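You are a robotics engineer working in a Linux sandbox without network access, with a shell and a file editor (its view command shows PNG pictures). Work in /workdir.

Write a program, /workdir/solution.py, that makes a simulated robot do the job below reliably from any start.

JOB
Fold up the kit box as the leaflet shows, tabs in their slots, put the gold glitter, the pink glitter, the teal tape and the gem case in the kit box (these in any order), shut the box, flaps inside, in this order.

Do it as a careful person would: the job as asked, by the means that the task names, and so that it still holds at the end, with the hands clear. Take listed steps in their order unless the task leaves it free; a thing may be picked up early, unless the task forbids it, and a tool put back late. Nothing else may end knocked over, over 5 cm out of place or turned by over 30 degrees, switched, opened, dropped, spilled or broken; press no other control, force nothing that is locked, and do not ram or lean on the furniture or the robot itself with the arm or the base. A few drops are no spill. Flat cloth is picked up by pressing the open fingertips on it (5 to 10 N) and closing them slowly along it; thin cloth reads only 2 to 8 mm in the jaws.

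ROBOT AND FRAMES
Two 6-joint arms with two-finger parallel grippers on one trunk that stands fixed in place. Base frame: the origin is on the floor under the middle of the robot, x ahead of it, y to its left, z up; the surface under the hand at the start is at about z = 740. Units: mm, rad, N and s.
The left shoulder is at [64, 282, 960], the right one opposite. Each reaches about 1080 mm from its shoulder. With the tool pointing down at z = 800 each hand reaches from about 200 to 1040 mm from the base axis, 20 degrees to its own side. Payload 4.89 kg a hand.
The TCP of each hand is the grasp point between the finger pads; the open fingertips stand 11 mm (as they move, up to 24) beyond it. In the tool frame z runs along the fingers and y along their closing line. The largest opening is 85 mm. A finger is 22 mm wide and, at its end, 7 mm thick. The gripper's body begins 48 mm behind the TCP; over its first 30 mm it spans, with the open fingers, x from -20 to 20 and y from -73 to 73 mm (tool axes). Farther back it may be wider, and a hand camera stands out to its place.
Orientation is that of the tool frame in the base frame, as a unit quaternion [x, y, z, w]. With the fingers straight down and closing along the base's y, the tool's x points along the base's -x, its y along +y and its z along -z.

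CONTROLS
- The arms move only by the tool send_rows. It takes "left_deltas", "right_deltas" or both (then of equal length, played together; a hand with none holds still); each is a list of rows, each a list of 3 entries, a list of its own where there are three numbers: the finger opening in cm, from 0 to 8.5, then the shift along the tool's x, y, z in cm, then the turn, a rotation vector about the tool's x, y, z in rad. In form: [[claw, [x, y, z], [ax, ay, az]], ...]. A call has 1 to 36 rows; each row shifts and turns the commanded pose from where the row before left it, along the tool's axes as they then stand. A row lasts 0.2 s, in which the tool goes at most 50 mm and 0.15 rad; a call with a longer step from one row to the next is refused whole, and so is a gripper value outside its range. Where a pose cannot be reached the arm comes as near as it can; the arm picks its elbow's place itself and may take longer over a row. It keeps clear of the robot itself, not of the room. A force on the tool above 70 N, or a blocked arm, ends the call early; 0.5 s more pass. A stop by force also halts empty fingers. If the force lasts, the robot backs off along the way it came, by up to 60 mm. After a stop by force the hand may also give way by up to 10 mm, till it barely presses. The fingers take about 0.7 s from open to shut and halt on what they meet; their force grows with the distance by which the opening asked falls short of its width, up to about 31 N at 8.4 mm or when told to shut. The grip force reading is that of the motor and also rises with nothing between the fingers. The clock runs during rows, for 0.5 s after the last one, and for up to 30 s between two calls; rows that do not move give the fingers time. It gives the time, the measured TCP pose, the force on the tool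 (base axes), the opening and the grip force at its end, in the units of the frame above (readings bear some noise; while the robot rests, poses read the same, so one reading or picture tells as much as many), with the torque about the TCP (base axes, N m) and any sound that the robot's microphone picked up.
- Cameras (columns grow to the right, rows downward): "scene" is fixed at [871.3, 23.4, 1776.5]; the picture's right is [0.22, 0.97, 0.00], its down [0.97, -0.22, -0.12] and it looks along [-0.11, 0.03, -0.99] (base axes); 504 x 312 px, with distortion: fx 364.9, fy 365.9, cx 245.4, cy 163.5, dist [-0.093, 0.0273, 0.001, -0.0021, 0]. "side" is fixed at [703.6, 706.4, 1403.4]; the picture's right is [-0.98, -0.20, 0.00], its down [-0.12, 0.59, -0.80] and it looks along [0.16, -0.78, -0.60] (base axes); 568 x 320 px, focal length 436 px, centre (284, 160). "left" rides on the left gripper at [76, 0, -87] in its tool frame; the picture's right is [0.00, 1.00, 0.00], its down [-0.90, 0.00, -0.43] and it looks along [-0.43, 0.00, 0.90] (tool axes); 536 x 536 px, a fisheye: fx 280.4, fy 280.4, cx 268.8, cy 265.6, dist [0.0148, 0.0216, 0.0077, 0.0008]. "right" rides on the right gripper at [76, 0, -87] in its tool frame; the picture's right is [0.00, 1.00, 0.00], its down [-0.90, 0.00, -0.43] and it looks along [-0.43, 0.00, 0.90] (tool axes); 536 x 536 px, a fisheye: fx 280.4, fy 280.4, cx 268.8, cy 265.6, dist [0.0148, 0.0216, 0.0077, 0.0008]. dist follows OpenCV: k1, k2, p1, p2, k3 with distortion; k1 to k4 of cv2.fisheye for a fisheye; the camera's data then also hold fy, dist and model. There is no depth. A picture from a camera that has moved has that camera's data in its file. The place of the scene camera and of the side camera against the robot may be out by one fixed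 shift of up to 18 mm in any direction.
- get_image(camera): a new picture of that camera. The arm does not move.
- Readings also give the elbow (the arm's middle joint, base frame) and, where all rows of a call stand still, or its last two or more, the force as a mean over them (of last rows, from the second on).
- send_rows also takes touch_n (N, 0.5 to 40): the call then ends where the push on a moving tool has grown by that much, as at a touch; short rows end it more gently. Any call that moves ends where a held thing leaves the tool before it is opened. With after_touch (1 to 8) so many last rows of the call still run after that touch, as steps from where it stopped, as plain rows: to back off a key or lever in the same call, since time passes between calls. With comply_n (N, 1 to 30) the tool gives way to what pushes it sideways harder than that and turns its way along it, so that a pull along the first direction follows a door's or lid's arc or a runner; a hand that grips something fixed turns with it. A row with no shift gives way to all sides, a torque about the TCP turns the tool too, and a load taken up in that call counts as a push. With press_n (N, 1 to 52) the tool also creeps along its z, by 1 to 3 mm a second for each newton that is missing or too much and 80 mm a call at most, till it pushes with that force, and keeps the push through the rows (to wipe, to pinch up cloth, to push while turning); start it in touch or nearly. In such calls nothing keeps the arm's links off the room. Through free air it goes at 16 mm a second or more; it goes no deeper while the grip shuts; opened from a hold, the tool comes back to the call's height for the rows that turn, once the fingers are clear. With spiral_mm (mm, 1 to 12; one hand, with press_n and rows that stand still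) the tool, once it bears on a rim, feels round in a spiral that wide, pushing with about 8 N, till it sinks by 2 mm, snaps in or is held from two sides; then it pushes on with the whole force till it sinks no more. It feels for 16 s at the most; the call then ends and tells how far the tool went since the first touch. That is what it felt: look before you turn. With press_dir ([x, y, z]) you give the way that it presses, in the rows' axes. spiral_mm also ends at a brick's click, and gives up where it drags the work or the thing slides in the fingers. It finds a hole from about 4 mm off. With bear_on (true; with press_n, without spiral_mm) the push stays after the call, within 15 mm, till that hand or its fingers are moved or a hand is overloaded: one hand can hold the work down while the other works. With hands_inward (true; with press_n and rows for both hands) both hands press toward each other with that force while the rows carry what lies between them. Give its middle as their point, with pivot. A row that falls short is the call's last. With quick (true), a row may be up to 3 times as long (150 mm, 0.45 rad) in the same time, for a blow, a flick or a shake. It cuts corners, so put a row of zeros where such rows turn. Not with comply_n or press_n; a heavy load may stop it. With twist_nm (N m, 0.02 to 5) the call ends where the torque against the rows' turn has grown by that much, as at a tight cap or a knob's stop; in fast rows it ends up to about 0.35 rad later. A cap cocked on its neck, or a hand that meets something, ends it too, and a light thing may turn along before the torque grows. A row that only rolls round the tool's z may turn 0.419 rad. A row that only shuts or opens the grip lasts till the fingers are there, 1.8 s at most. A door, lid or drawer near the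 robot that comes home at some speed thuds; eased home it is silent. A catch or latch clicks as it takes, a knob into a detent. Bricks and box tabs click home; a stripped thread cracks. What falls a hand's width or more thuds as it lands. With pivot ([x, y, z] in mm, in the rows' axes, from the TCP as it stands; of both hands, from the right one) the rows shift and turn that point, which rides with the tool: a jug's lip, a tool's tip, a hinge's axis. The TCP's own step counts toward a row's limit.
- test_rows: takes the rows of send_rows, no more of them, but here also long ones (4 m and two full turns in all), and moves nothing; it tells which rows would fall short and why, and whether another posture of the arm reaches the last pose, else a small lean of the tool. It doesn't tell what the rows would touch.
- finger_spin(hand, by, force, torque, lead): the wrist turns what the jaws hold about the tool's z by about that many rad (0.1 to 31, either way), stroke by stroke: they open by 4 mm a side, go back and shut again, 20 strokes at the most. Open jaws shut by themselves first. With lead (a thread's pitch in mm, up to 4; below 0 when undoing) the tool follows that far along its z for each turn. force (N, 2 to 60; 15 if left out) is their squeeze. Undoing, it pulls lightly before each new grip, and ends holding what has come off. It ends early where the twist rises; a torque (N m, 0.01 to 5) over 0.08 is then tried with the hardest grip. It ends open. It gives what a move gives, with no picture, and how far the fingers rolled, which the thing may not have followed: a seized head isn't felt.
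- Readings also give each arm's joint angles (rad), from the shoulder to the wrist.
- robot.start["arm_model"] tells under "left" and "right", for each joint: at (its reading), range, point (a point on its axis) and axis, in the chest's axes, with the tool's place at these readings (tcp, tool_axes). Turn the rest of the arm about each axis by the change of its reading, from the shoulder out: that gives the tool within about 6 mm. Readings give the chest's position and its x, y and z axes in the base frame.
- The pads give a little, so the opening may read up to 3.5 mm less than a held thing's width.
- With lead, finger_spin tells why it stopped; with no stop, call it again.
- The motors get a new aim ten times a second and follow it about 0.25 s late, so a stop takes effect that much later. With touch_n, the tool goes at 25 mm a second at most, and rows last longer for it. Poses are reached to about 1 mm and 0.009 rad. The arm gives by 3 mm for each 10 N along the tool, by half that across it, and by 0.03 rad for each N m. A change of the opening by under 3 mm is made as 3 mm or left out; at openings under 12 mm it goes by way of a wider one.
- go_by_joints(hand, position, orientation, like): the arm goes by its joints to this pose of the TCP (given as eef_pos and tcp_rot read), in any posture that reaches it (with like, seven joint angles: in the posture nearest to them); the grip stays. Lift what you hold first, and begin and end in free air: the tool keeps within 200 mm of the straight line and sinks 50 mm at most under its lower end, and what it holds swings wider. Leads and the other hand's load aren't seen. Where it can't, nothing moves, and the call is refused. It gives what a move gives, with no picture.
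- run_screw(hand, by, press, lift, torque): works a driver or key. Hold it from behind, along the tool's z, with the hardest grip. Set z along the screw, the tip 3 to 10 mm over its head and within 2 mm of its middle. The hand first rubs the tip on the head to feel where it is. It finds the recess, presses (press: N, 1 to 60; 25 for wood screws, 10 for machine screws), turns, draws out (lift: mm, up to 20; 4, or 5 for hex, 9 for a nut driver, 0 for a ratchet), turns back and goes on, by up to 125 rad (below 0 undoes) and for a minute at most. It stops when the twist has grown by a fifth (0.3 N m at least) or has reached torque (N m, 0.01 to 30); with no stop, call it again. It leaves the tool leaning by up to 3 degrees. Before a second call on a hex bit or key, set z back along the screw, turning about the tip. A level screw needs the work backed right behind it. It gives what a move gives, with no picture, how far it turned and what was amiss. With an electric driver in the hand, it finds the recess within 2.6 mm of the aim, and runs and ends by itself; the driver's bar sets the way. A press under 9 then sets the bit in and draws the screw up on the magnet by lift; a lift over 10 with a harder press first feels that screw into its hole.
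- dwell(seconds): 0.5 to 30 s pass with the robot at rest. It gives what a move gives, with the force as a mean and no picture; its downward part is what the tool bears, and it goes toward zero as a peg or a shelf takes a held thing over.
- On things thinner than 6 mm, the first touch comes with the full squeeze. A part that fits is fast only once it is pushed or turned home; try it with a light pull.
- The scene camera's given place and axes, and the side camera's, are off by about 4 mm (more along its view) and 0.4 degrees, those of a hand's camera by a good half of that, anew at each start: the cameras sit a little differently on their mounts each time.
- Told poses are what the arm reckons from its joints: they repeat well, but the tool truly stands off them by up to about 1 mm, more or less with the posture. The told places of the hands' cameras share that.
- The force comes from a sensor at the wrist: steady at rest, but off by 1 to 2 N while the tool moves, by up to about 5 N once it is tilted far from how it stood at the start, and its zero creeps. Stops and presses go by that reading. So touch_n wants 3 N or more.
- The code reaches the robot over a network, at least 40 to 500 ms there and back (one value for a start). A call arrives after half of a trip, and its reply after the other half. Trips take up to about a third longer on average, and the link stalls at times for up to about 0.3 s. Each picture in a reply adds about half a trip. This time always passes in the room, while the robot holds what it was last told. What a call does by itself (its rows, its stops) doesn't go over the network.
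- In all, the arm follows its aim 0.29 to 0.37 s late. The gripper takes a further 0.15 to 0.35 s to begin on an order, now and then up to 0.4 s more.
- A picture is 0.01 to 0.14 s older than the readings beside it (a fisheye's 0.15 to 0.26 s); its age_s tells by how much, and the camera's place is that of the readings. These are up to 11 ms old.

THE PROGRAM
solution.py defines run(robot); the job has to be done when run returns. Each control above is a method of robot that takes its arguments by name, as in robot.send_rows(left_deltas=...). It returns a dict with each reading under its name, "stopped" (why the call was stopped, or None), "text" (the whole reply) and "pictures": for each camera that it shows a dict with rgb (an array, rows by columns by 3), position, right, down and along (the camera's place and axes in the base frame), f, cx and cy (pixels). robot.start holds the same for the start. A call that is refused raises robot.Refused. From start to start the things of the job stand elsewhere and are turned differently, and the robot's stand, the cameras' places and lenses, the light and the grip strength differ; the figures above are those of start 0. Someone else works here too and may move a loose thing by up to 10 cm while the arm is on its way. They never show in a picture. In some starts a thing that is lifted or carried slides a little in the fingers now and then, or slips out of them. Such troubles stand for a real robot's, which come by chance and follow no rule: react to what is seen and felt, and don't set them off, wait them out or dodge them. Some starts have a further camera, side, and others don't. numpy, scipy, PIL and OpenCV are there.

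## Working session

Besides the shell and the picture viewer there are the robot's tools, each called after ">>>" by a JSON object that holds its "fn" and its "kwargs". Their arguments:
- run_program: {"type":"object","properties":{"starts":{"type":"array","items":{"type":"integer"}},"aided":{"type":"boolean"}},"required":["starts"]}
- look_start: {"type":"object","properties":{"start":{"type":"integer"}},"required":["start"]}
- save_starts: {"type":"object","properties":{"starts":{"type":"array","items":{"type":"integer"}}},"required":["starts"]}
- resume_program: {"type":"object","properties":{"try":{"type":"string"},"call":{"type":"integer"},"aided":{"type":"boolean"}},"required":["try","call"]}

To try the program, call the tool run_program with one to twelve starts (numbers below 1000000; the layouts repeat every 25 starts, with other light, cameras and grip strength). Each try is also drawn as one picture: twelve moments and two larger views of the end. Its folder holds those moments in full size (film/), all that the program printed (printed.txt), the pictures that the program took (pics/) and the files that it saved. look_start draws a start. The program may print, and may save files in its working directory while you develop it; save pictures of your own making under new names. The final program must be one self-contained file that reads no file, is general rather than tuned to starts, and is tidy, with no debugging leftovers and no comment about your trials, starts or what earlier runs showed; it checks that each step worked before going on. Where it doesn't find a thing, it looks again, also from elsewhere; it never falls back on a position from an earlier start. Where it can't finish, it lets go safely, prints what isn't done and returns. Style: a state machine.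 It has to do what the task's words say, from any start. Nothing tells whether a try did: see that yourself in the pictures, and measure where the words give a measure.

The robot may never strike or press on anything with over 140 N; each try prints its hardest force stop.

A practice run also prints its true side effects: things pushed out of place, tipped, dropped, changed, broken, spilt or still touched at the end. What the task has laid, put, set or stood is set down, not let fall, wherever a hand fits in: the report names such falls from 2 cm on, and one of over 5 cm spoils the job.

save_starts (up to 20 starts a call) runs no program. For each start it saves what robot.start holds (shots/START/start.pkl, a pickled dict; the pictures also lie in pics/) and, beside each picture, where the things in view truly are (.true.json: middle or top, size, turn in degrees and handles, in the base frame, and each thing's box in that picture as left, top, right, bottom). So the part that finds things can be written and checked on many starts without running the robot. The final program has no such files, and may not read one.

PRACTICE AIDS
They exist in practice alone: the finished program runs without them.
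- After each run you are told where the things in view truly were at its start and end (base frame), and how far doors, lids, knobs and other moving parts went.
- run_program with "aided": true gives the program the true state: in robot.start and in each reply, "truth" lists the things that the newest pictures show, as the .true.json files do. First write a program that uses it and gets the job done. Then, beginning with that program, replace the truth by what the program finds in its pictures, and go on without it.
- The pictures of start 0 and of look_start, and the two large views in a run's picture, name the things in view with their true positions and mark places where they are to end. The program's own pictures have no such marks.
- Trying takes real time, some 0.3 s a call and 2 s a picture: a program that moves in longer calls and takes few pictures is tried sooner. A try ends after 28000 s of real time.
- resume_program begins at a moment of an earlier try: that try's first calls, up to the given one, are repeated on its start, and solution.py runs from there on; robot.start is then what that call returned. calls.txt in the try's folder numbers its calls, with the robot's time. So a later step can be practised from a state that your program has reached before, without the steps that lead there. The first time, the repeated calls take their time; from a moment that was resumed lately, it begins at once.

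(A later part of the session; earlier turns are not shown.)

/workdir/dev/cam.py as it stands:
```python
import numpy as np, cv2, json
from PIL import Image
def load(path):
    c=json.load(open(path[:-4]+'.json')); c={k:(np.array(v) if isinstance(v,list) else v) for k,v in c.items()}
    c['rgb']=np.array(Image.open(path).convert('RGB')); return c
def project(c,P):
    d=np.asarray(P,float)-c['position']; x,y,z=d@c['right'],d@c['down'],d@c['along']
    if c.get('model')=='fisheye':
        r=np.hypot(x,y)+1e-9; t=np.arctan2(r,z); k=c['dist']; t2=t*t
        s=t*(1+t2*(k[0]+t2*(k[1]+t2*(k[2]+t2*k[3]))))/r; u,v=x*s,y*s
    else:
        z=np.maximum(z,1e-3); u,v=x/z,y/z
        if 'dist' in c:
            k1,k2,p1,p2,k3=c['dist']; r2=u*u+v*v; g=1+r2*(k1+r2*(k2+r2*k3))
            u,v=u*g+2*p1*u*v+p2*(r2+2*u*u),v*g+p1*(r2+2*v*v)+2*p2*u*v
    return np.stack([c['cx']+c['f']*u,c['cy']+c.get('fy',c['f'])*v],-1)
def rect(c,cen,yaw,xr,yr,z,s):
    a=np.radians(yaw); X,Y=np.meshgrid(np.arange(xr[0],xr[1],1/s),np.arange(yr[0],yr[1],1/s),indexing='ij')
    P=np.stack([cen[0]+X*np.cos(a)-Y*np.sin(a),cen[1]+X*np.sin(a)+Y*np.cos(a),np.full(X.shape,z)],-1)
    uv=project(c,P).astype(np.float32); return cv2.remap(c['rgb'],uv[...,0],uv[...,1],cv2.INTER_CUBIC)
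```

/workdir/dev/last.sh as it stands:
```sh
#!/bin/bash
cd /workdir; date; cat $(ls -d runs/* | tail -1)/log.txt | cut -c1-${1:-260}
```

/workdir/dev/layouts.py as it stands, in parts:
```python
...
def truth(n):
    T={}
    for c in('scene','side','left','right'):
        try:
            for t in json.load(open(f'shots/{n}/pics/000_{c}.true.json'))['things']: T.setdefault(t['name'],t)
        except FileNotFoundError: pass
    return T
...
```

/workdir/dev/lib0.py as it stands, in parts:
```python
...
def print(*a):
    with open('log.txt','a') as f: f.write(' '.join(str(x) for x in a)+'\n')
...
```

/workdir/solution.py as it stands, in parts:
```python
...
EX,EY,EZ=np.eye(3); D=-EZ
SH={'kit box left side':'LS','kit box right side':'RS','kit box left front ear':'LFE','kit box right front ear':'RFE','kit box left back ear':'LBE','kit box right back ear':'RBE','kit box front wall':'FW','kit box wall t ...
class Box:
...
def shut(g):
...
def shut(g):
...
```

```bash
/workdir/dev/last.sh
```

```text
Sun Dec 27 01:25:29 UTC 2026
[4] pin F(0.3,-55.1,60.5) f(-1.5,-0.9,13.3) w41.5 L(-0.6,234.2,51.3) f(1.1,-1.3,0.9) w80.2 | 0,0,1 y-1 FW=89 IW=90 LFE=90 LW=90 LS=90 FL=60 RW=94 RS=90 WT=89  
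[5] wall F(0.5,-55.4,60.6) f(-0.9,-1.7,11.1) w41.1 L(-1.2,108.4,125.3) f(1.0,-0.6,0.2) w80.2 | 1,0,2 y-1 t1 BW=84 FW=90 IW=90 LFE=90 LW=90 LS=90 LID=5 FL=59 RW=94 WT=89  
[6] lid 54 F(0.5,-55.1,60.6) f(-0.4,-0.5,11.1) w41.1 L(-0.4,39.3,68.8) f(0.8,-1.2,4.0) w80.9 | 1,0,1 y-1 BW=90 FW=89 IW=90 LBE=90 LFE=90 LW=90 LID=52 FL=59 RBE=90 WT=89  
!! stopped in row 2 (right hand): the held thing left the tool; the commanded pose is now the measured one
[7] F up F(0.2,-54.5,61.8) f(2.6,-0.7,-2.8) w30.3 L(-0.2,39.7,68.3) f(0.0,-1.4,2.9) w80.9 | 1,0,1 y-1 BW=90 FW=89 IW=90 LBE=90 LFE=90 LW=90 LID=52 FL=59 RBE=90 WT=89 STOP 
[8] F off F(0.1,-114.8,67.7) f(2.2,-0.6,-2.3) w40.1 L(-0.2,39.8,68.8) f(0.5,-1.2,2.8) w80.9 | 1,-1,1 y-1 BW=90 FW=89 IW=90 LBE=90 LW=90 LID=52 FL=59 RBE=90 RW=94 WT=89  
[9] lid 62 F(-0.0,-115.1,67.6) f(1.9,-1.0,-2.7) w40.1 L(-0.5,36.6,65.0) f(0.3,-0.3,2.9) w80.9 | 1,-5,1 y-1 BW=90 FW=89 IW=90 LBE=90 LW=90 LID=58 FL=59 RBE=90 RW=94 WT=89  
[10] ready F(0.0,-88.1,109.5) f(1.0,-0.1,-1.2) w40.1 L(-0.3,36.5,64.2) f(1.3,-0.6,2.2) w80.9 | 1,-5,1 y-1 BW=90 FW=89 IW=90 LBE=90 LW=90 LID=58 FL=59 RBE=90 RW=94 WT=89  
[13] push F(0.3,-78.8,93.5) f(1.0,-1.1,-0.1) w40.1 L(-0.3,36.6,64.3) f(1.1,-1.0,1.2) w80.2 | 1,-5,1 y-1 BW=90 FW=89 IW=90 LW=90 LS=90 LID=58 FL=72 RW=94 RS=90 WT=89  
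[14] push F(0.1,-73.1,86.0) f(1.2,-1.0,-0.1) w40.1 L(-0.3,36.6,64.3) f(0.7,-0.8,0.9) w80.2 | 1,-1,1 y-1 BW=90 FW=89 IW=90 LW=90 LS=90 LID=60 FL=82 RW=94 RS=90 WT=89  
[15] push F(0.2,-66.8,80.7) f(0.8,-1.7,0.1) w40.1 L(-0.2,36.9,64.4) f(1.0,0.1,1.3) w80.2 | 1,2,1 y-1 BW=90 FW=89 IW=90 LW=90 LS=90 LID=62 FL=89 RW=94 RS=90 WT=89  
[16] push F(-0.1,-60.3,77.9) f(1.8,-2.6,-0.1) w40.1 L(0.1,37.0,64.8) f(0.8,0.7,1.6) w80.9 | 1,3,1 y-1 BW=90 FW=89 IW=90 LW=90 LS=90 LID=62 FL=102 RW=94 RS=90 WT=89  
[19] lid 66 F(0.0,-59.7,70.6) f(0.9,-2.9,-1.0) w40.1 L(-0.3,35.5,63.3) f(1.4,1.4,3.2) w80.9 | 1,3,1 y-1 BW=90 FW=89 IW=90 LW=90 LS=90 LID=64 FL=106 RW=94 RS=90 WT=89  
[20] lid 70 F(-0.3,-60.0,64.1) f(0.7,-3.0,-1.5) w40.1 L(-0.3,34.4,61.4) f(0.8,1.9,3.6) w81.3 | -0,3,1 y-1 BW=90 FW=89 IW=91 LW=90 LS=90 LID=68 FL=108 RW=94 RS=90 WT=89  
[21] lid 76 F(-0.1,-63.7,59.1) f(0.7,-2.2,-1.9) w40.1 L(-0.8,32.3,58.5) f(-0.3,1.5,4.3) w81.3 | -0,2,1 y-1 BW=90 FW=89 IW=91 LW=90 LS=90 LID=73 FL=102 RW=94 RS=90 WT=89  
[22] F off F(0.3,-95.5,65.5) f(1.3,-0.1,-0.9) w40.1 L(-0.5,31.9,56.8) f(-0.1,-0.4,2.2) w80.2 | 0,-1,1 y-1 BW=88 FW=89 IW=91 LW=90 LS=90 LID=76 FL=96 RW=94 RS=90 WT=89  
[23] lid 82 F(0.3,-95.4,65.4) f(1.4,-0.1,-1.0) w40.1 L(-0.7,31.2,54.0) f(0.1,-0.8,3.0) w80.9 | 0,-4,1 y-1 BW=87 FW=89 IW=91 LW=90 LS=90 LID=83 FL=93 RW=94 RS=90 WT=89  
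[24] lid 90 F(0.3,-95.4,65.4) f(1.4,-0.3,-0.6) w40.1 L(-0.0,29.9,47.8) f(-0.3,-0.0,2.2) w80.2 | 0,-5,1 y-1 BW=87 FW=89 IW=91 LW=90 LS=90 LID=91 FL=88 RW=93 RS=90 WT=89  
[25] lid 94 F(0.3,-95.3,65.4) f(1.4,-0.5,-0.6) w40.1 L(0.0,28.8,45.5) f(1.9,-1.3,2.7) w80.9 | 1,-6,1 y-1 BW=88 FW=89 IW=91 LW=90 LS=90 LID=95 FL=85 RW=93 RS=90 WT=89  
[26] held F(0.3,-95.3,65.4) f(1.4,-0.2,-0.8) w40.1 L(-0.2,29.0,45.2) f(1.1,-1.0,1.7) w80.9 | 0,-6,1 y-1 BW=88 FW=89 IW=91 LW=90 LS=90 LID=95 FL=85 RW=93 RS=90 WT=89  
[27] off F(0.4,-95.4,65.4) f(1.3,-0.4,-0.9) w40.1 L(-0.4,36.8,103.8) f(0.8,-0.8,-0.4) w80.2 | 0,-6,1 y-1 BW=88 FW=89 IW=91 LW=90 LS=90 LID=95 FL=85 RW=93 RS=90 WT=89  
[28] later F(0.4,-95.4,65.4) f(1.4,-0.3,-0.8) w40.1 L(-0.4,36.9,103.9) f(0.4,-0.4,-0.6) w80.2 | 0,-6,1 y-1 BW=88 FW=89 IW=91 LW=90 LS=90 LID=95 FL=85 RW=93 RS=90 WT=89  
```

```bash
cd /workdir; ls runs/027_start0/pics; python3 -c "
from PIL import Image
import glob
fs=sorted(glob.glob('runs/027_start0/pics/*.png'))[-7:]
W=Image.new('RGB',(1680,860))
x=0
for f in fs:
    if 'side' in f: W.paste(Image.open(f),(x,0)); x+=560
x=0
for f in [f for f in fs if 'side' not in f][-3:]:
    W.paste(Image.open(f),(x,322)); x+=540
W.save('v/a.png')"
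```

```text
203_side.json
203_side.png
204_right.json
204_right.png
209_side.json
209_side.png
210_right.json
210_right.png
223_side.json
223_side.png
224_left.json
224_left.png
225_right.json
225_right.png
```

View /workdir/v/a.png

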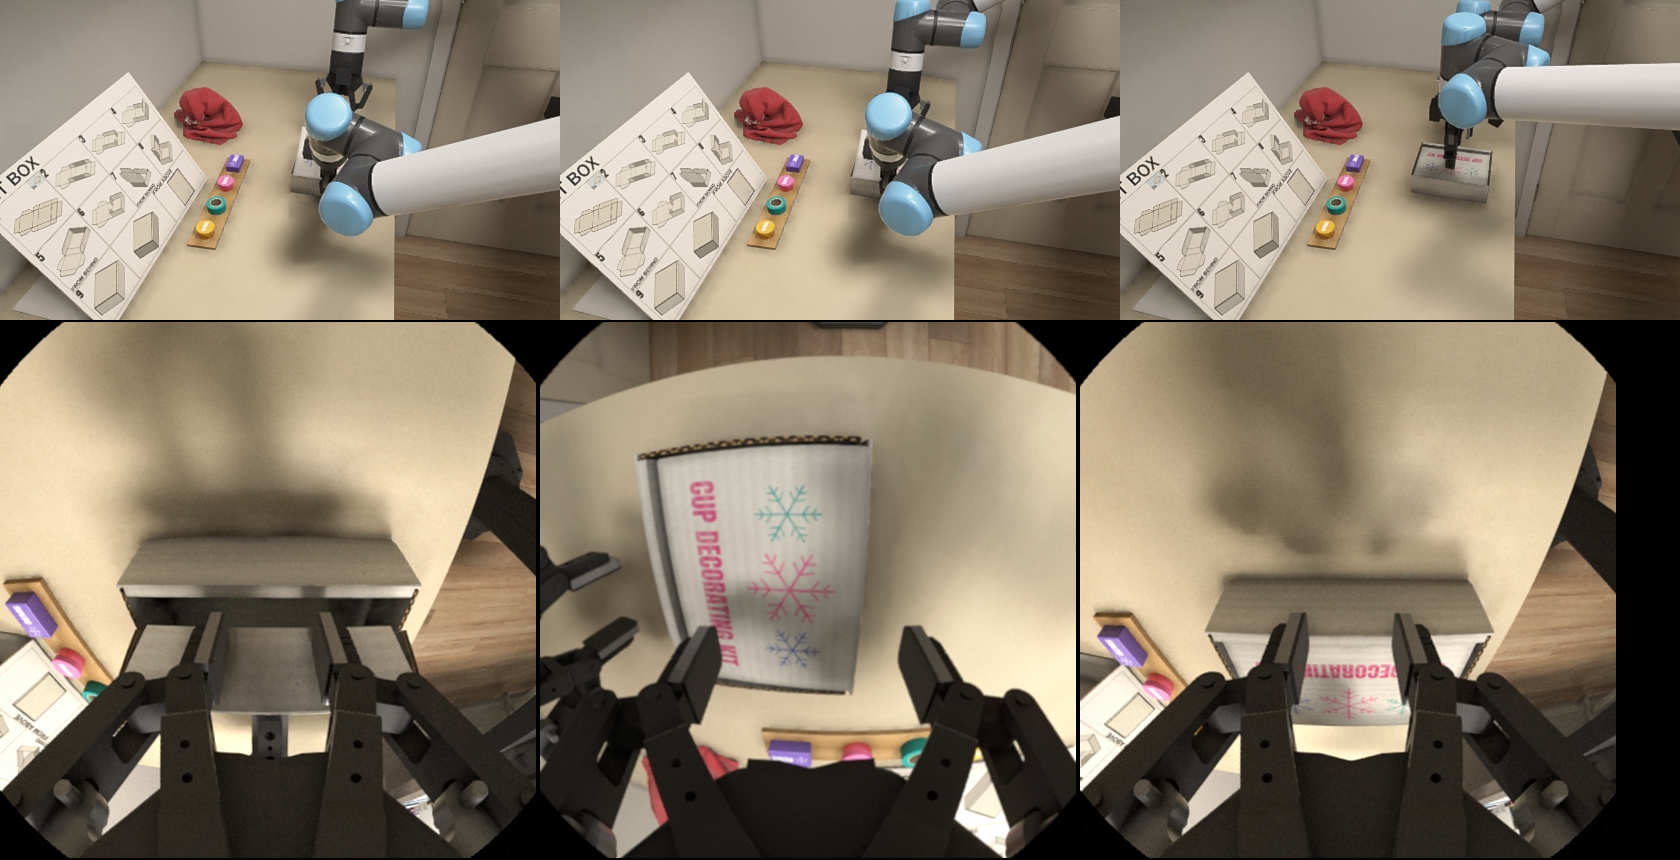

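```bash
cd /workdir; cat dev/layouts.py; python3 - <<'E'
import sys; sys.path.insert(0,'dev')
import pickle, json, numpy as np, glob
for n in range(25):
    T={}
    for f in glob.glob(f'shots/{n}/pics/*.true.json'):
        d=json.load(open(f))
        d=d if isinstance(d,list) else d.get('things',d)
        for t in d: T[t['name']]=t
    s=pickle.load(open(f'shots/{n}/start.pkl','rb'))
    b=T['kit box']
    print(n,b['centre'][:2],b['yaw'],'|',*[f"{k[:4]}{[int(v) for v in T[k]['centre'][:2]]}" if k in T else k+'?' for k in('gold glitter','pink glitter','teal tape','gem case')],T.get('gem case',{}).get('yaw'),'| L',np.round(s['left_eef_pos']),'R',np.round(s['right_eef_pos']),'sc',np.round(s['pictures']['scene']['position']),'side' in s['pictures'])
E
```

```text
import sys; sys.path.insert(0,'dev')
from cam import *
from PIL import ImageDraw
def truth(n):
    T={}
    for c in('scene','side','left','right'):
        try:
            for t in json.load(open(f'shots/{n}/pics/000_{c}.true.json'))['things']: T.setdefault(t['name'],t)
        except FileNotFoundError: pass
    return T
if __name__=='__main__':
    s=.3; tiles=[]
    for n in range(25):
        c=load(f'shots/{n}/pics/000_scene.png'); im=rect(c,(0,0),0,(480,1150),(-620,440),740,s).copy()
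        P=lambda x,y:(int((y+620)*s),int((x-480)*s))
        for y in(420,-420): cv2.circle(im,P(60,y),int(915*s),(0,0,255),1)
        cv2.line(im,P(600,-620),P(600,440),(255,0,0),1); cv2.line(im,P(480,0),P(1150,0),(255,0,0),1)
        cv2.putText(im,str(n),(3,18),0,.6,(0,255,0),2); tiles.append(im)
        T=truth(n); b=T['kit box']; o=[]
        for k in('gold glitter','teal tape','pink glitter','gem case'):
            x,y,_=T[k]['centre']; o.append(f"({x:.0f},{y:.0f}) {min(np.hypot(x-60,y-420),np.hypot(x-60,y+420)):.0f}")
        print(n,b['centre'][:2],b['yaw'],*o,T['gem case']['yaw'])
    tiles+=[tiles[0]*0]*3
    Image.fromarray(np.vstack([np.hstack(tiles[i:i+4]) for i in range(0,28,4)])).save('v/a.png')
0 [772.0, -138.0] -3.0 | gold[981, 127] pink[986, -23] teal[983, 52] gem [988, -103] -88.0 | L [ 664.  306. 1055.] R [ 635. -298.  993.] sc [ 871.   23. 1776.] True
1 [773.0, -92.0] 168.0 | gold[987, 189] pink[976, 40] teal[981, 114] gem [970, -40] -94.0 | L [ 557.  244. 1068.] R [ 586. -213. 1060.] sc [ 570.   84. 1774.] True
2 [786.0, -73.0] 6.0 | gold[999, 135] pink[994, -15] teal[996, 60] gem [991, -95] -92.0 | L [595. 307. 980.] R [ 671. -324. 1020.] sc [ 633.   32. 1711.] True
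3 [774.0, -114.0] -17.0 | gold[1002, 64] pink[984, -85] teal[993, -11] gem [975, -164] -97.0 | L [ 536.  165. 1014.] R [ 520. -211. 1071.] sc [ 677.  -47. 1724.] True
4 [799.0, -6.0] 9.0 | gold[1020, 170] pink[1020, 20] teal[1020, 95] gem [1020, -60] -90.0 | L [ 495.  262. 1074.] R [ 594. -264. 1067.] sc [ 608. -243. 1725.] True
5 [728.0, 87.0] -9.0 | gold[979, 210] pink[982, 60] teal[981, 135] gem [984, -20] -89.0 | L [ 512.  227. 1022.] R [ 518. -212. 1076.] sc [ 331.  -82. 2056.] True
6 [744.0, -83.0] -7.0 | gold[962, 115] pink[960, -35] teal[961, 40] gem [959, -115] -91.0 | L [ 581.  189. 1060.] R [ 675. -392.  989.] sc [ 454.   18. 1700.] True
7 [809.0, -320.0] 71.0 | gold[797, -8] pink[912, -105] teal[855, -56] gem [973, -156] -40.0 | L [ 614.  149. 1010.] R [ 656. -399. 1014.] sc [ 534. -182. 1707.] True
8 [773.0, -130.0] 162.0 | gold[960, 112] pink[992, -34] teal[976, 39] gem [1009, -113] -78.0 | L [ 561.  225. 1016.] R [ 669. -302. 1020.] sc [ 576.   57. 1714.] True
9 [733.0, -111.0] -158.0 | gold[996, 92] pink[988, -57] teal[992, 17] gem [983, -137] -93.0 | L [ 575.  219. 1041.] R [ 518. -214. 1079.] sc [ 432.  169. 2082.] True
10 [799.0, -33.0] -1.0 | gold[1026, -59] pink[1016, 91] teal[1021, 16] gem [1011, 171] 94.0 | L [ 570.  195. 1076.] R [ 537. -162. 1031.] sc [ 635.  102. 1708.] True
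11 [781.0, -86.0] 7.0 | gold[976, 136] pink[974, -14] teal[975, 61] gem [972, -94] -91.0 | L [ 686.  317. 1015.] R [ 656. -350. 1074.] sc [ 493.  127. 1746.] True
12 [775.0, -196.0] -154.0 | gold[975, -99] pink[963, 50] teal[969, -25] gem [956, 130] 95.0 | L [ 619.  224. 1079.] R [ 629. -394. 1002.] sc [ 616. -226. 1764.] True
13 [729.0, -75.0] 178.0 | gold[954, 116] pink[959, -34] teal[956, 41] gem [962, -114] -88.0 | L [ 675.  199. 1027.] R [ 694. -355. 1064.] sc [ 502. -164. 1732.] True
14 [754.0, 87.0] 1.0 | gold[970, 95] pink[967, -55] teal[969, 20] gem [966, -135] -91.0 | L [ 543.  251. 1038.] R [ 528. -188. 1074.] sc [ 563.  -58. 1715.] True
15 [759.0, -45.0] -147.0 | gold[991, 196] pink[995, 47] teal[993, 121] gem [997, -33] -88.0 | L [ 571.  305. 1059.] R [ 532. -176. 1025.] sc [ 648. -125. 1747.] True
16 [754.0, -62.0] 6.0 | gold[958, 119] pink[965, -31] teal[961, 44] gem [969, -110] -87.0 | L [ 614.  294. 1001.] R [ 710. -358. 1026.] sc [ 574.  -13. 1775.] True
17 [756.0, -118.0] -8.0 | gold[990, 96] pink[995, -54] teal[993, 21] gem [998, -134] -88.0 | L [ 542.  249. 1000.] R [ 627. -393.  994.] sc [ 463. -169. 1716.] True
18 [775.0, -107.0] 11.0 | gold[982, 116] pink[985, -34] teal[983, 41] gem [986, -114] -89.0 | L [ 693.  312. 1059.] R [ 627. -294. 1045.] sc [ 565.   76. 1700.] True
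19 [767.0, -54.0] 20.0 | gold[954, 117] pink[959, -33] teal[956, 42] gem [961, -113] -88.0 | L [ 616.  273. 1054.] R [ 724. -340.  987.] sc [ 565.   67. 1686.] True
20 [771.0, 28.0] 24.0 | gold[987, 184] pink[977, 34] teal[982, 109] gem [972, -46] -94.0 | L [ 519.  210. 1029.] R [ 539. -154. 1041.] sc [ 635.  234. 1704.] True
21 [781.0, -253.0] 26.0 | gold[994, 128] pink[1017, -21] teal[1005, 54] gem [1029, -100] -81.0 | L [ 687.  279. 1042.] R [ 531. -279.  985.] sc [ 647. -216. 1726.] True
22 [768.0, -88.0] 17.0 | gold[988, 127] pink[984, -22] teal[986, 53] gem [982, -102] -91.0 | L [ 502.  248. 1023.] R [ 700. -324. 1011.] sc [ 578. -233. 1732.] True
23 [774.0, -11.0] 8.0 | gold[968, 78] pink[978, 228] teal[973, 153] gem [984, 308] 86.0 | L [ 540.  264. 1030.] R [ 688. -224.  974.] sc [ 592.  265. 1710.] True
24 [736.0, 21.0] -19.0 | gold[962, 129] pink[982, 278] teal[972, 203] gem [992, 357] 82.0 | L [ 647.  425. 1042.] R [ 586. -117. 1061.] sc [ 582.  276. 1699.] True
```

```bash
cd /workdir; sed -n '/^def run/,$p' runs/017_start0/solution.py; echo ----; sed -n '/^def run/,$p' runs/019_start0/solution.py; echo ----;  sed -n '/^def run/,$p' runs/023_start0/solution.py; cat runs/017_start0/log.txt | cut -c1-200; cat runs/019_start0/log.txt | cut -c1-200
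```

```text
def run(robot):
    g=Rig(robot); b=g.box; F,L=b.F,b.L; g.holder=L
    H=lift_edge(g,F,(0,-120),-EY,50.5,-EY,top=50); log(H); y0=H[1]+53.5-1
    def at(y,z): return b.at([0,y-11,z],D,-EY)
    A=[10,20,30,40,50,60,70,80]; R=[99,96,94,93,92,92,92,92]
    for i in(0,4):
        g.move({F:[at(y0-r*cosd(a),min(72,r*sind(a)-12)) for a,r in zip(A[i:i+4],R[i:i+4])]},v=45,hold=1); g.say('up')
    g.move({F:[at(y0+14,72)]},v=45,hold=1); g.say('over')
    g.pic('side')
    g.move({F:[at(y0-75,72)]},v=100,hold=1); g.say('back')
    def U(y,z,w): return b.at([0,y0+66.5+y-w/2,z],D,-EX,w)     # y: the leading finger's inner face
    g.move({F:[U(-150,72,44)]},hold=1)
    g.move({F:[U(-70,76,44)]},v=60,hold=1); g.say('up')
    g.move({F:[U(-50,74,44)]},v=40,hold=1); g.say('over 45')
    g.pic('side')
    g.move({F:[U(-38,66,44),U(-32,55,44)]},v=40,hold=1); g.say('over 90')
    g.pic('side')
    for y,z,w in((-34,42,38),(-38,30,32),(-44,20,25),(-50,14,19)):
        g.move({F:[U(y,z,w)]},v=25,hold=2); g.say('down')
    g.pic('side')
    g.move({F:[U(-57,13,12)]},v=25,hold=2); g.say('pinch')
    g.w[F]=0; g.shift(F,[0,0,0],hold=3); g.say('shut')
    g.shift(F,[0,0,0],w=30,hold=3); g.shift(F,[0,0,90],hold=1); g.say('off')
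    g.pic('side','F')
----
def run(robot):
    g=Rig(robot); b=g.box; F,L=b.F,b.L; g.holder=L
    g.w[F]=0; g.say('start')
    y=g.tip(F)[1]
    g.shift(F,[0,0,0],w=14,hold=3); g.shift(F,[-45,0,0],v=50,hold=1); g.shift(F,[0,0,0],w=0,hold=3); g.say('aside')
    unpin(g,L,75)
    z=tilt(30,-EY)
    g.move({L:[b.at([55,45,85],z,EY),b.at([55,y-5,80],z,EY),b.at([55,y-5,63],z,EY)]},hold=1); g.sync(L); g.say('over')
    for n in(8,16,22,28,35,45):
        g.press(L,n,k=4,bear_on=True); g.say(f'press {n}')
    g.pic('side','L')
    g.shift(F,[0,0,0],w=14,hold=3); g.say('open')
    unpin(g,L,50);g.say('L off')
    g.shift(F,[0,0,0],w=30,hold=3); g.say('off')
----
def run(robot):
    g=Rig(robot); b=g.box; F,L=b.F,b.L; g.w[F]=0
    log(g.reach(L,g.pose(L)),g.last['left_joint angles'][3],g.reach(F,g.pose(F)),g.last['right_joint angles'][3])
    t=g.tip(F); nb=Box((745,-105),0)
    g.move({F:[nb.at(t+EZ*1-EZ*(tip_len(9.5)-tip_len(0))*0,D,-EX,0)]},v=50,hold=1); g.shift(F,[0,0,-1.5],hold=1); b=g.locate(); g.say('carried'); log(b.c)
    for sx in(1,-1): fold_ear(g,L,sx,1,a1=155,lean=15)
    g.shift(F,[0,0,0],w=30,hold=3); g.shift(F,[0,0,70])
    g.move({L:[b.at([-146,110,90]),b.at([-146,240,90])]})
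    pin(g,F,(0,160),-EY,via=90,lean=20); g.say('pin')
    for sx in(-1,1):
        b=g.locate()
        g.move({L:[b.at([g.tip(L)[0],240,95]),b.at([sx*146,240,95])]})
        fold_panel(g,L,(sx*82,198),sx*EX,43.5,-EX,160,10)
    b=g.locate()
    g.move({L:[b.at([120,260,95]),b.at([0,303,95],D,EY)]})
    fold_panel(g,L,(0,239.6),EY,42.4,EY,170,25,flat=8)
    unpin(g,F,95); g.say('unpin')
    g.pic('side','L')
[5] edge r=41.0 z0=-0.2 F(0.6,-179.4,0.1) f(0.4,-15.3,1.3) L(-0.1,47.8,7.5) f(-1.1,4.2,24.2) | 1,3,1 y-4 LS=81 RBE=-5 RFE=85 RS=81  
[6] lifted F(0.7,-156.9,41.6) f(-3.3,-11.4,11.0) L(0.0,49.4,7.4) f(-0.9,7.2,25.1) | 1,5,1 y-4 IW=47 LFE=87 LS=81 RBE=-5 RFE=85 RS=81 WT=10  
[7] let go F(-0.0,-192.0,1.9) f(0.6,0.0,0.2) L(0.1,49.0,7.5) f(-1.2,6.4,25.6) | 1,4,1 y-4 IW=19 LFE=87 LS=81 RBE=-5 RS=81  
[   0.  -116.9    0. ]
[8] up F(-0.1,-147.6,48.2) f(0.8,-3.2,0.2) L(0.1,48.8,7.5) f(-1.2,5.9,25.7) | 1,4,1 y-4 FW=13 IW=44 LFE=87 LS=81 RBE=-5 RFE=85 RS=81 WT=12  
[9] up F(0.3,-92.5,73.5) f(-1.1,-2.5,2.6) L(0.3,48.8,7.3) f(-0.7,5.7,25.3) | 1,4,1 y-4 FW=46 IW=65 LFE=87 LS=81 RBE=-5 RFE=85 RS=81 WT=14  
[10] over F(0.4,-61.0,72.8) f(0.7,-1.5,2.6) L(0.4,48.7,7.3) f(-0.8,5.5,25.4) | 1,4,1 y-4 FW=69 IW=71 LFE=87 LS=81 RBE=-5 RFE=85 RS=81 WT=12  
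[12] back F(0.8,-150.0,71.9) f(-0.0,0.2,-0.2) L(0.4,48.6,7.3) f(-0.6,5.0,25.2) | 1,4,1 y-4 FW=32 IW=36 LS=81 RBE=-5 RFE=85 RS=81  
[14] up F(-0.0,-89.5,76.5) f(1.3,-0.8,2.5) w44.9 L(0.5,48.3,7.5) f(-0.1,3.9,24.9) | 1,3,1 y-4 FW=54 IW=73 LFE=87 LS=81 RBE=-5 RFE=85 RS=81 WT=10  
[15] over 45 F(0.0,-70.4,74.0) f(1.8,-0.9,1.7) w44.9 L(0.5,48.3,7.5) f(-0.3,4.0,25.2) | 1,3,1 y-4 FW=69 IW=74 LFE=87 LS=81 RBE=-5 RFE=85 RS=81 WT=10  
[17] over 90 F(-0.1,-51.8,55.4) f(1.2,-0.4,2.8) w44.5 L(0.5,48.2,7.5) f(0.0,4.3,24.7) | 1,3,1 y-4 FW=86 IW=89 LFE=89 LS=81 RBE=-5 RFE=89 RS=81 WT=11  
[19] down F(0.1,-50.1,42.6) f(-0.9,0.7,3.4) w38.8 L(0.5,48.2,7.5) f(0.3,4.0,24.7) | 1,3,1 y-4 FW=89 IW=107 LFE=89 LS=82 RBE=-5 RFE=89 RS=82 WT=11  
[20] down F(0.4,-50.1,34.4) f(-1.4,2.1,10.6) w32.3 L(0.5,48.1,7.5) f(0.7,3.4,24.6) | 1,3,1 y-4 FW=90 IW=114 LFE=90 LS=84 RBE=-5 RFE=90 RS=84 WT=16  
[21] down F(0.7,-51.6,28.5) f(-1.2,3.2,17.7) w27.9 L(0.5,48.0,7.5) f(0.9,2.7,24.3) | 1,3,1 y-4 FW=90 IW=116 LFE=90 LS=85 RBE=-5 RFE=90 RS=85 WT=26  
!! stopped in row 4 (right hand): the held thing left the tool; the commanded pose is now the measured one
[22] down F(0.6,-55.5,14.6) f(-0.9,1.0,-0.3) w19.7 L(0.5,47.9,7.5) f(0.2,3.1,25.3) | 1,3,1 y-4 FW=90 IW=120 LFE=90 LS=87 RBE=-5 RFE=90 RS=87 WT=44 STOP 
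[24] pinch F(0.2,-59.3,14.0) f(1.4,4.9,0.5) w13.3 L(0.3,47.4,7.4) f(0.5,2.0,24.9) | 1,2,1 y-4 FW=90 IW=122 LFE=90 LS=88 RBE=-5 RFE=90 RS=88 WT=51  
[25] shut F(0.1,-61.5,13.6) f(2.5,-0.0,0.5) w9.2 L(0.3,47.2,7.4) f(0.5,1.8,24.9) | 1,2,1 y-4 FW=90 IW=121 LFE=90 LS=88 RBE=-5 RFE=90 RS=88 WT=58  
[27] off F(-0.2,-60.8,103.4) f(0.6,0.1,-0.3) w29.9 L(0.2,46.9,7.4) f(0.1,1.2,25.3) | 1,2,1 y-4 FW=52 IW=71 LFE=88 LS=83 RBE=-5 RFE=85 RS=85 WT=28  
[0] start F(-0.8,-63.4,13.5) f(2.5,-0.0,0.5) w9.2 L(-0.3,45.0,7.5) f(0.5,1.8,24.9) | 0,0,1 y-4 FW=90 IW=121 LFE=90 LS=88 RBE=-5 RS=88 WT=58  
[3] aside F(-46.0,-64.0,12.7) f(-0.4,-1.8,0.0) w9.2 L(-0.7,43.9,7.5) f(0.7,-1.2,24.7) | -1,-1,1 y-4 FW=91 IW=121 LFE=90 LS=88 RBE=-5 RS=88 WT=58  
[5] over F(-45.6,-63.2,12.9) f(0.5,0.2,0.2) w9.2 L(54.0,-67.8,63.3) f(0.8,-1.2,1.1) | -1,1,2 y-4 FW=90 IW=120 LFE=90 LS=88 RBE=-5 RS=88 WT=59  
[6] press 8 F(-45.5,-63.3,12.8) f(0.2,-0.1,0.2) w9.2 L(54.3,-67.7,59.5) f(-2.0,-1.6,8.1) | -1,1,2 y-4 FW=90 IW=120 LFE=90 LS=88 RBE=-5 RS=88 WT=59  
[7] press 16 F(-45.4,-63.3,12.8) f(4.4,-0.3,0.0) w9.2 L(54.6,-67.6,59.1) f(-3.6,-0.5,15.7) | -1,1,2 y-4 t1 FW=90 IW=120 LFE=90 LS=88 RBE=-5 RS=88 WT=60  
[8] press 22 F(-45.3,-63.4,12.8) f(2.4,-0.6,-0.3) w9.2 L(55.0,-67.7,58.8) f(-5.8,0.7,21.8) | -1,-0,2 y-4 t1 FW=90 IW=120 LFE=90 LS=88 RBE=-5 RS=88 WT=60  
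[9] press 28 F(-45.3,-63.4,12.7) f(4.3,-1.3,0.2) w9.2 L(55.2,-67.6,58.5) f(-6.3,2.3,27.4) | 0,0,2 y-4 t1 FW=90 IW=119 LFE=90 LS=88 RBE=-5 RS=88 WT=60  
[10] press 35 F(-45.1,-63.4,12.7) f(3.9,-1.5,0.2) w9.2 L(55.6,-67.5,58.2) f(-7.4,2.3,35.3) | 0,0,2 y-4 t1 FW=90 IW=118 LFE=90 LS=88 RBE=-5 RS=88 WT=61  
[11] press 45 F(-45.0,-63.5,12.7) f(7.1,-1.6,0.0) w9.2 L(56.0,-67.5,57.8) f(-8.1,4.1,44.7) | 0,0,3 y-4 t1 FW=90 IW=118 LFE=90 LS=88 RBE=-5 RS=88 WT=62  
[14] open F(-44.3,-64.2,12.5) f(1.7,-2.9,-0.3) w15.0 L(57.5,-67.6,53.0) f(-5.2,4.3,41.7) | 1,0,6 y-5 t4 FW=90 IW=86 LFE=90 LS=90 RBE=-5 RFE=90 RS=90 WT=95  ['heard: click, click']
[15] L off F(-43.9,-63.4,11.9) f(0.4,-0.1,-0.1) w13.9 L(53.3,-68.2,74.7) f(0.4,-1.8,0.8) | 0,-3,2 y-5 FW=89 IW=86 LFE=90 LS=90 RBE=-5 RFE=90 RS=90 WT=93  
[16] off F(-45.0,-63.4,13.2) f(0.7,0.1,0.1) w29.9 L(53.4,-68.2,74.8) f(0.7,-1.9,0.6) | 0,-3,2 y-5 FW=89 IW=86 LFE=90 LS=90 RBE=-5 RFE=90 RS=90 WT=93  
```

```bash
cd /workdir; python3 - <<'E'
import sys; sys.path.insert(0,'dev')
from layouts import *
s=.28; tiles=[]
for n in range(25):
    c=load(f'shots/{n}/pics/000_scene.png'); im=rect(c,(0,0),0,(400,1200),(-650,560),740,s).copy()
    P=lambda x,y:(int((y+650)*s),int((x-400)*s))
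    T=truth(n); b=T['kit box']; sg=1 if abs(b['yaw'])<90 else -1
    cx=min(750,min(T[k]['centre'][0] for k in('gold glitter','teal tape','pink glitter','gem case'))-205)
    cv2.rectangle(im,P(cx-137,sg*(-105-174)),P(cx+137,sg*(-105+282)),(0,0,255),1)
    cv2.putText(im,str(n),(3,18),0,.6,(0,255,0),2); tiles.append(im)
Image.fromarray(np.vstack([np.hstack(tiles[i:i+5]) for i in range(0,25,5)])).save('v/a.png')
E
```

```text
(no output)
```

View /workdir/v/a.png

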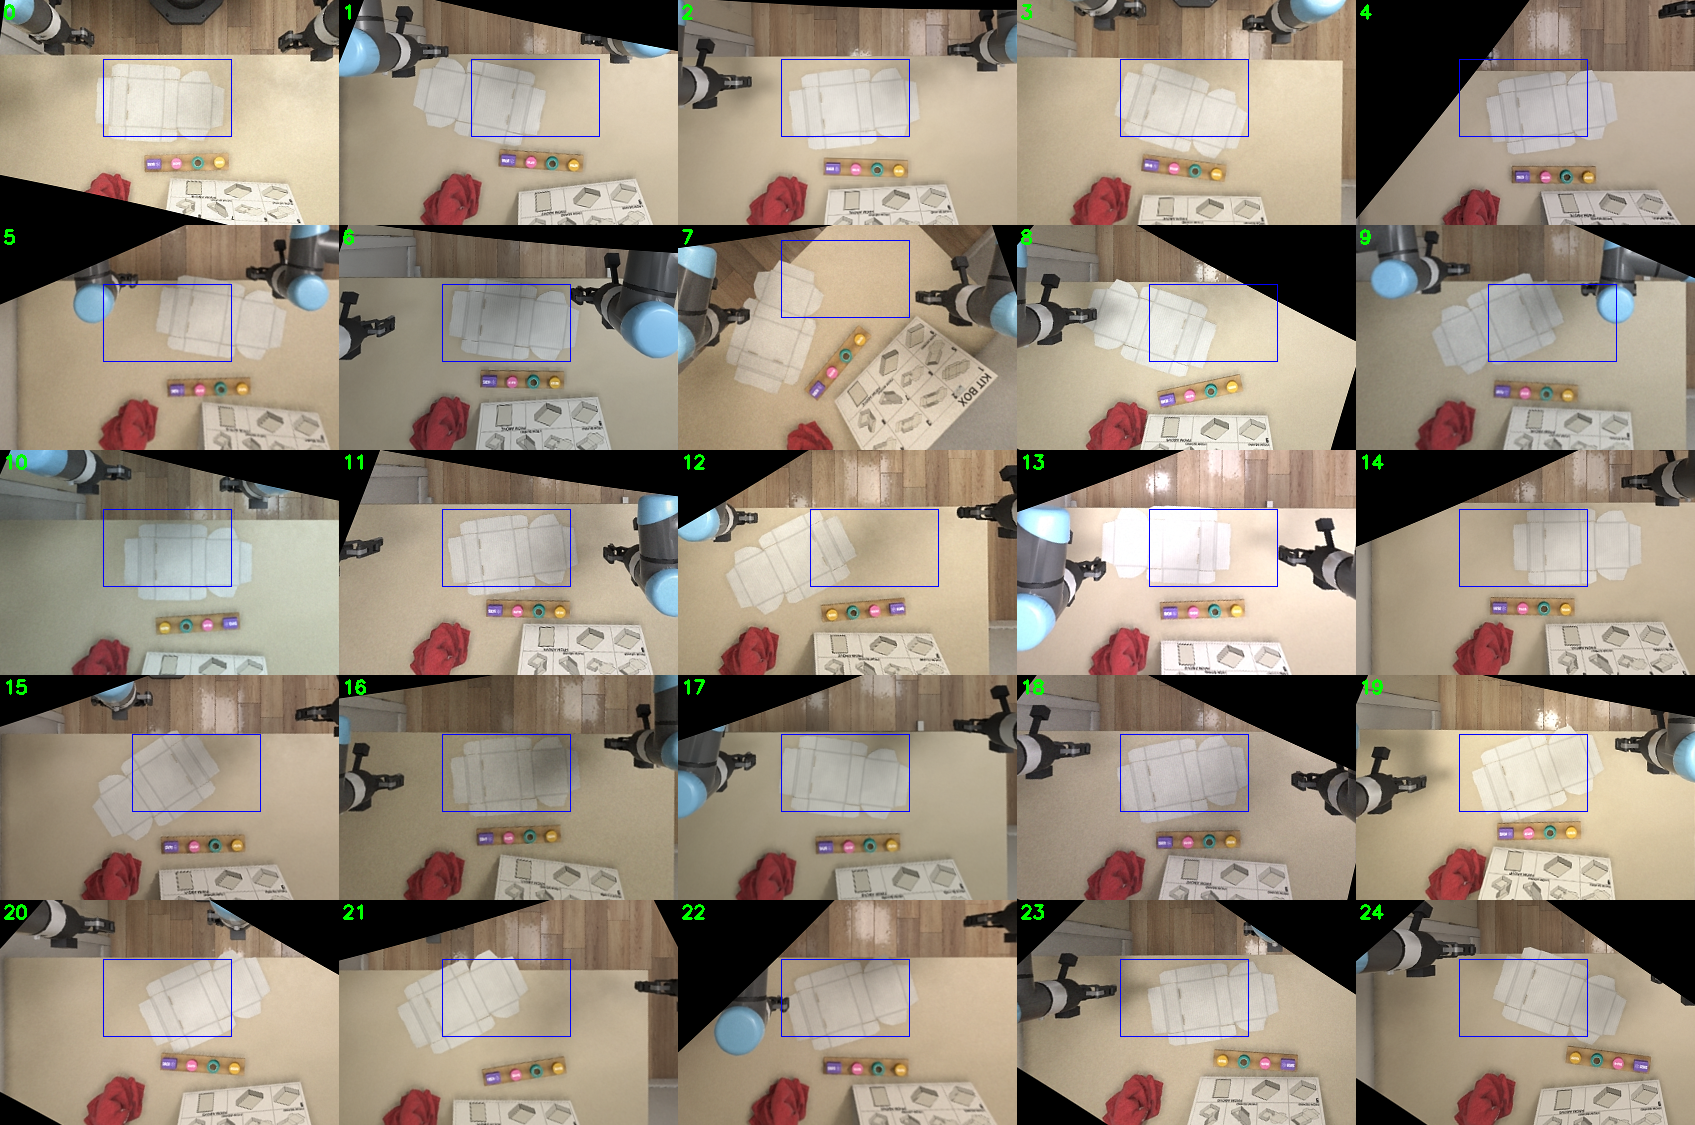

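```bash
mkdir -p /workdir/src; cd /workdir/src
cat > a_base.py <<'E'
"""Fold the kit box, put the four craft things in it and shut it.

Lengths are in mm, angles in degrees, forces in N. Work on the box is written in the box's own
frame: the origin is on the table under the middle of its floor, y points to the lid, z up, and x
to the side that is farther from the robot. The hand at the front wall's end is `front`, the hand
at the lid's end is `rear`.
"""
import re
from collections import Counter, namedtuple

import cv2
import numpy as np
from scipy.spatial.transform import Rotation

EX, EY, EZ = np.eye(3)
TABLE = 740.0
HANDS = {"left": 1, "right": -1}
FINGER = 11.0  # half of a finger's width

Pose = namedtuple("Pose", "position rotation width")


class Trouble(Exception):
    """A step did not go as it should."""


def sin(degrees):
    return np.sin(np.radians(degrees))


def cos(degrees):
    return np.cos(np.radians(degrees))


def unit(vector):
    return np.asarray(vector, float) / np.linalg.norm(vector)


def wrap(degrees):
    return (degrees + 180) % 360 - 180


def tip_length(width):
    """How far the fingertips stand beyond the TCP at this opening."""
    return np.sqrt(57.5 ** 2 - (37 - (85.4 - min(width, 85)) / 2) ** 2) - 33


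class Frame:
    """A frame on the table. Its y has the given heading; side -1 mirrors its x."""

    def __init__(self, x, y, heading, side=1):
        self.x, self.y, self.heading, self.side = x, y, heading, side
        self.origin = np.array([x, y, TABLE])
        self.axes = np.array([[side * sin(heading), cos(heading), 0],
                              [-side * cos(heading), sin(heading), 0],
                              [0, 0, 1]])

    def to_base(self, points):
        return self.origin + np.asarray(points, float) @ self.axes.T

    def from_base(self, points):
        return (np.asarray(points, float) - self.origin) @ self.axes

    def moved(self, dx=0.0, dy=0.0, turn=0.0):
        """The frame shifted along its own axes and turned about its origin."""
        x, y, _ = self.to_base([dx, dy, 0])
        return Frame(x, y, self.heading + turn, self.side)

    def steps_to(self, goal):
        """Frames on the straight way to the goal, the goal included."""
        turn = wrap(goal.heading - self.heading)
        parts = np.linspace(0, 1, int(abs(turn) / 6) + 2)[1:]
        return [Frame(self.x + k * (goal.x - self.x), self.y + k * (goal.y - self.y),
                      self.heading + k * turn, self.side) for k in parts]

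    def tool(self, tip, camera=-EX, lean=0.0, toward=None, width=0.0):
        """The pose with the middle of the fingertips at `tip` and the hand's camera on the side
        `camera`. The hand leans from the upright to the side `toward`, by default the camera's."""
        z = self.axes @ (-sin(lean) * (camera if toward is None else toward) - cos(lean) * EZ)
        x = self.axes @ camera
        x = unit(x - z * (x @ z))
        rotation = Rotation.from_matrix(np.column_stack([x, np.cross(z, x), z]))
        return Pose(self.to_base(tip) - z * tip_length(width), rotation, width)


BASE = Frame(0, 0, 90)
E
cat > b_arms.py <<'E'


# ---------------------------------------------------------------------------------------- the arms

class Arms:
    """Moves the hands through poses and keeps their last readings."""

    MAX_STRETCH = 805

    def __init__(self, robot):
        self.robot = robot
        self.reading = robot.start
        self.clicks = 0
        self.aim = {}
        for hand in HANDS:
            self.aim[hand] = self.measured(hand, min(85.0, self.opening(hand)))

    def opening(self, hand):
        return self.reading[hand + "_width"]

    def force(self, hand):
        return np.array(self.reading[hand + "_contact_force"])

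    def measured(self, hand, width=None):
        return Pose(np.array(self.reading[hand + "_eef_pos"]),
                    Rotation.from_quat(self.reading[hand + "_tcp_rot"]),
                    self.aim[hand].width if width is None else width)

    def tip(self, hand):
        pose = self.measured(hand)
        return pose.position + pose.rotation.apply(EZ) * tip_length(self.opening(hand))

    @staticmethod
    def stretch(hand, pose):
        """The distance that upper arm and forearm have to span for this pose."""
        along = pose.rotation.apply(EZ)
        wrist = pose.position - 242 * along - [60, 420 * HANDS[hand], 960]
        offset = np.arcsin(min(1.0, 134 / np.hypot(wrist[0], wrist[1])))
        bearing = np.arctan2(wrist[1], wrist[0]) + HANDS[hand] * offset
        ahead = np.array([np.cos(bearing), np.sin(bearing), 0])
        wrist = wrist - 100 * unit(np.cross(along, np.cross(EZ, ahead)))
        return np.hypot(wrist @ ahead, wrist[2])

    def reaches(self, hand, *poses):
        return all(self.stretch(hand, pose) <= self.MAX_STRETCH for pose in poses)

    def send(self, rows, **options):
        """Plays the rows; returns why they stopped early, or an empty string."""
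        deltas = {hand + "_deltas": hand_rows for hand, hand_rows in rows.items()}
        self.reading = self.robot.send_rows(**deltas, **options)
        for line in self.reading["text"].splitlines():
            if line.startswith("heard"):
                self.clicks += line.count("click")
        if any("out of reach" in key for key in self.reading):
            return "out of reach"
        return self.reading["stopped"] or ""

    def plan(self, paths, speed, turn_rate):
        """Rows for all hands, in step with each other, and the waypoint that each row leads to."""
        rows, leads_to = {hand: [] for hand in paths}, []
        now = {hand: self.aim[hand] for hand in paths}
        for index in range(max(map(len, paths.values()))):
            goal = {hand: path[min(index, len(path) - 1)] for hand, path in paths.items()}
            shift = {hand: goal[hand].position - now[hand].position for hand in paths}
            turn = {hand: (now[hand].rotation.inv() * goal[hand].rotation).as_rotvec()
                    for hand in paths}
            seconds = max(max(np.linalg.norm(shift[hand]) / speed,
                              np.linalg.norm(turn[hand]) / turn_rate) for hand in paths)
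            count = int(seconds / 0.2) + 1
            for hand in paths:
                for k in range(count):
                    axes = now[hand].rotation * Rotation.from_rotvec(turn[hand] * k / count)
                    rows[hand].append([goal[hand].width / 10,
                                       (axes.inv().apply(shift[hand]) / count / 10).tolist(),
                                       (turn[hand] / count).tolist()])
            leads_to += [index] * count
            now = goal
        return rows, leads_to

    def move(self, paths, speed=200, rest=1, carrying=False, **options):
        """Moves each hand through its list of poses. Returns whether a touch ended the move."""
        rows, leads_to = self.plan(paths, speed, 0.65)
        for hand, path in paths.items():
            rows[hand] += [[path[-1].width / 10, [0, 0, 0], [0, 0, 0]]] * rest
        for first in range(0, len(leads_to) + rest, 36):
            stop = self.send({hand: rows[hand][first:first + 36] for hand in paths}, **options)
            if not stop:
                continue
            number = re.search(r"row (\d+)", stop)
            row = min(first + (int(number.group(1)) - 1 if number else 0), len(leads_to) - 1)
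            for hand in paths:
                self.aim[hand] = self.measured(hand, rows[hand][row][0] * 10)
            if "as much as was asked" in stop:
                return True
            if carrying or "left the tool" not in stop:
                raise Trouble(stop)
            # Card that slides off an open finger reads as a loss of grip: go on.
            remainder = {hand: path[min(leads_to[row], len(path) - 1):]
                         for hand, path in paths.items()}
            return self.move(remainder, speed, rest, **options)
        for hand, path in paths.items():
            self.aim[hand] = path[-1]
        return False

    def lower(self, paths):
        """A slow move that should touch nothing."""
        if self.move(paths, touch_n=6):
            raise Trouble("something is in the way of the fingers")

    def shifted(self, hand, offset):
        return self.aim[hand]._replace(position=self.aim[hand].position + offset)

    def grip(self, width, *hands):
        self.move({hand: [self.aim[hand]._replace(width=width)] for hand in hands}, rest=3)

    def press(self, force, *hands, path=None):
        """Presses straight down and goes on pressing; with a path, drags what lies under the tips."""
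        down = self.aim[hands[0]].rotation.inv().apply(-EZ).tolist()
        if path:
            self.move(path, speed=60, press_n=force, press_dir=down)
        else:
            self.move({hand: [self.aim[hand]] for hand in hands}, rest=4,
                      press_n=force, press_dir=down, bear_on=len(hands) == 1)
        for hand in hands:
            self.aim[hand] = self.measured(hand)

    def rise(self, height, *hands):
        """Takes hands straight up, till their tips are at least this high over the table."""
        self.move({hand: [self.shifted(hand, EZ * max(0, TABLE + height - self.tip(hand)[2]))]
                   for hand in hands})
        self.settle(*hands)

    def settle(self, *hands):
        """Takes over the measured pose of free hands where it has parted from the aim."""
        for hand in hands:
            pose, aim = self.measured(hand), self.aim[hand]
            if (np.linalg.norm(pose.position - aim.position) > 1
                    or (pose.rotation.inv() * aim.rotation).magnitude() > 0.012):
                self.aim[hand] = pose

    def wait(self, seconds):
        self.reading = self.robot.dwell(seconds=seconds)

    def picture(self, camera):
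        return self.robot.get_image(camera=camera)["pictures"][camera]
E
cat > c_model.py <<'E'


# ------------------------------------------------------------------------- the box and the things

Panel = namedtuple("Panel", "parent hinge outward outline")
NEAR, FAR = -1, 1


def both_halves(*corners):
    return list(corners) + [(-x, y) for x, y in reversed(corners)]


def blank_panels():
    """The panels as they lie in the flat blank, parents first."""
    panels = {
        "floor": Panel(None, (0, 0), EY, both_halves((86.5, -66.5), (86.5, 66.5))),
        "front wall": Panel("floor", (0, -66.5), -EY, both_halves((87.5, -116.5), (87.5, -66.5))),
        "wall top": Panel("front wall", (0, -116.5), -EY, both_halves((84, -123.4), (84, -116.5))),
        "inner wall": Panel("wall top", (0, -123.4), -EY, both_halves((81, -170.5), (84, -123.4))),
        "back wall": Panel("floor", (0, 66.5), EY, both_halves((87.5, 66.5), (87.5, 116.6))),
        "lid": Panel("back wall", (0, 116.6), EY, both_halves((83, 116.6), (83, 239.6))),
        "flap": Panel("lid", (0, 239.6), EY, both_halves((78, 239.6), (66, 282))),
    }
    pairs = {
        "side": (None, (86.5, 0), EX, [(86.5, -63.2), (136.5, -63.2), (136.5, 63.4), (86.5, 63.4)]),
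        "front ear": ("side", (0, -63.2), -EY,
                      [(89.5, -122), (126, -122), (136, -102), (136, -63.2), (89.5, -63.2)]),
        "back ear": ("side", (0, 63.4), EY,
                     [(89.5, 63.4), (136, 63.4), (136, 100), (126, 119), (89.5, 119)]),
        "wing": ("lid", (82, 0), EX, [(82, 122), (93, 123.5), (100, 128), (110, 140), (120, 157),
                                      (125.5, 170), (125.5, 217), (82, 233)]),
    }
    for kind, (parent, hinge, outward, outline) in pairs.items():
        for end in (NEAR, FAR):
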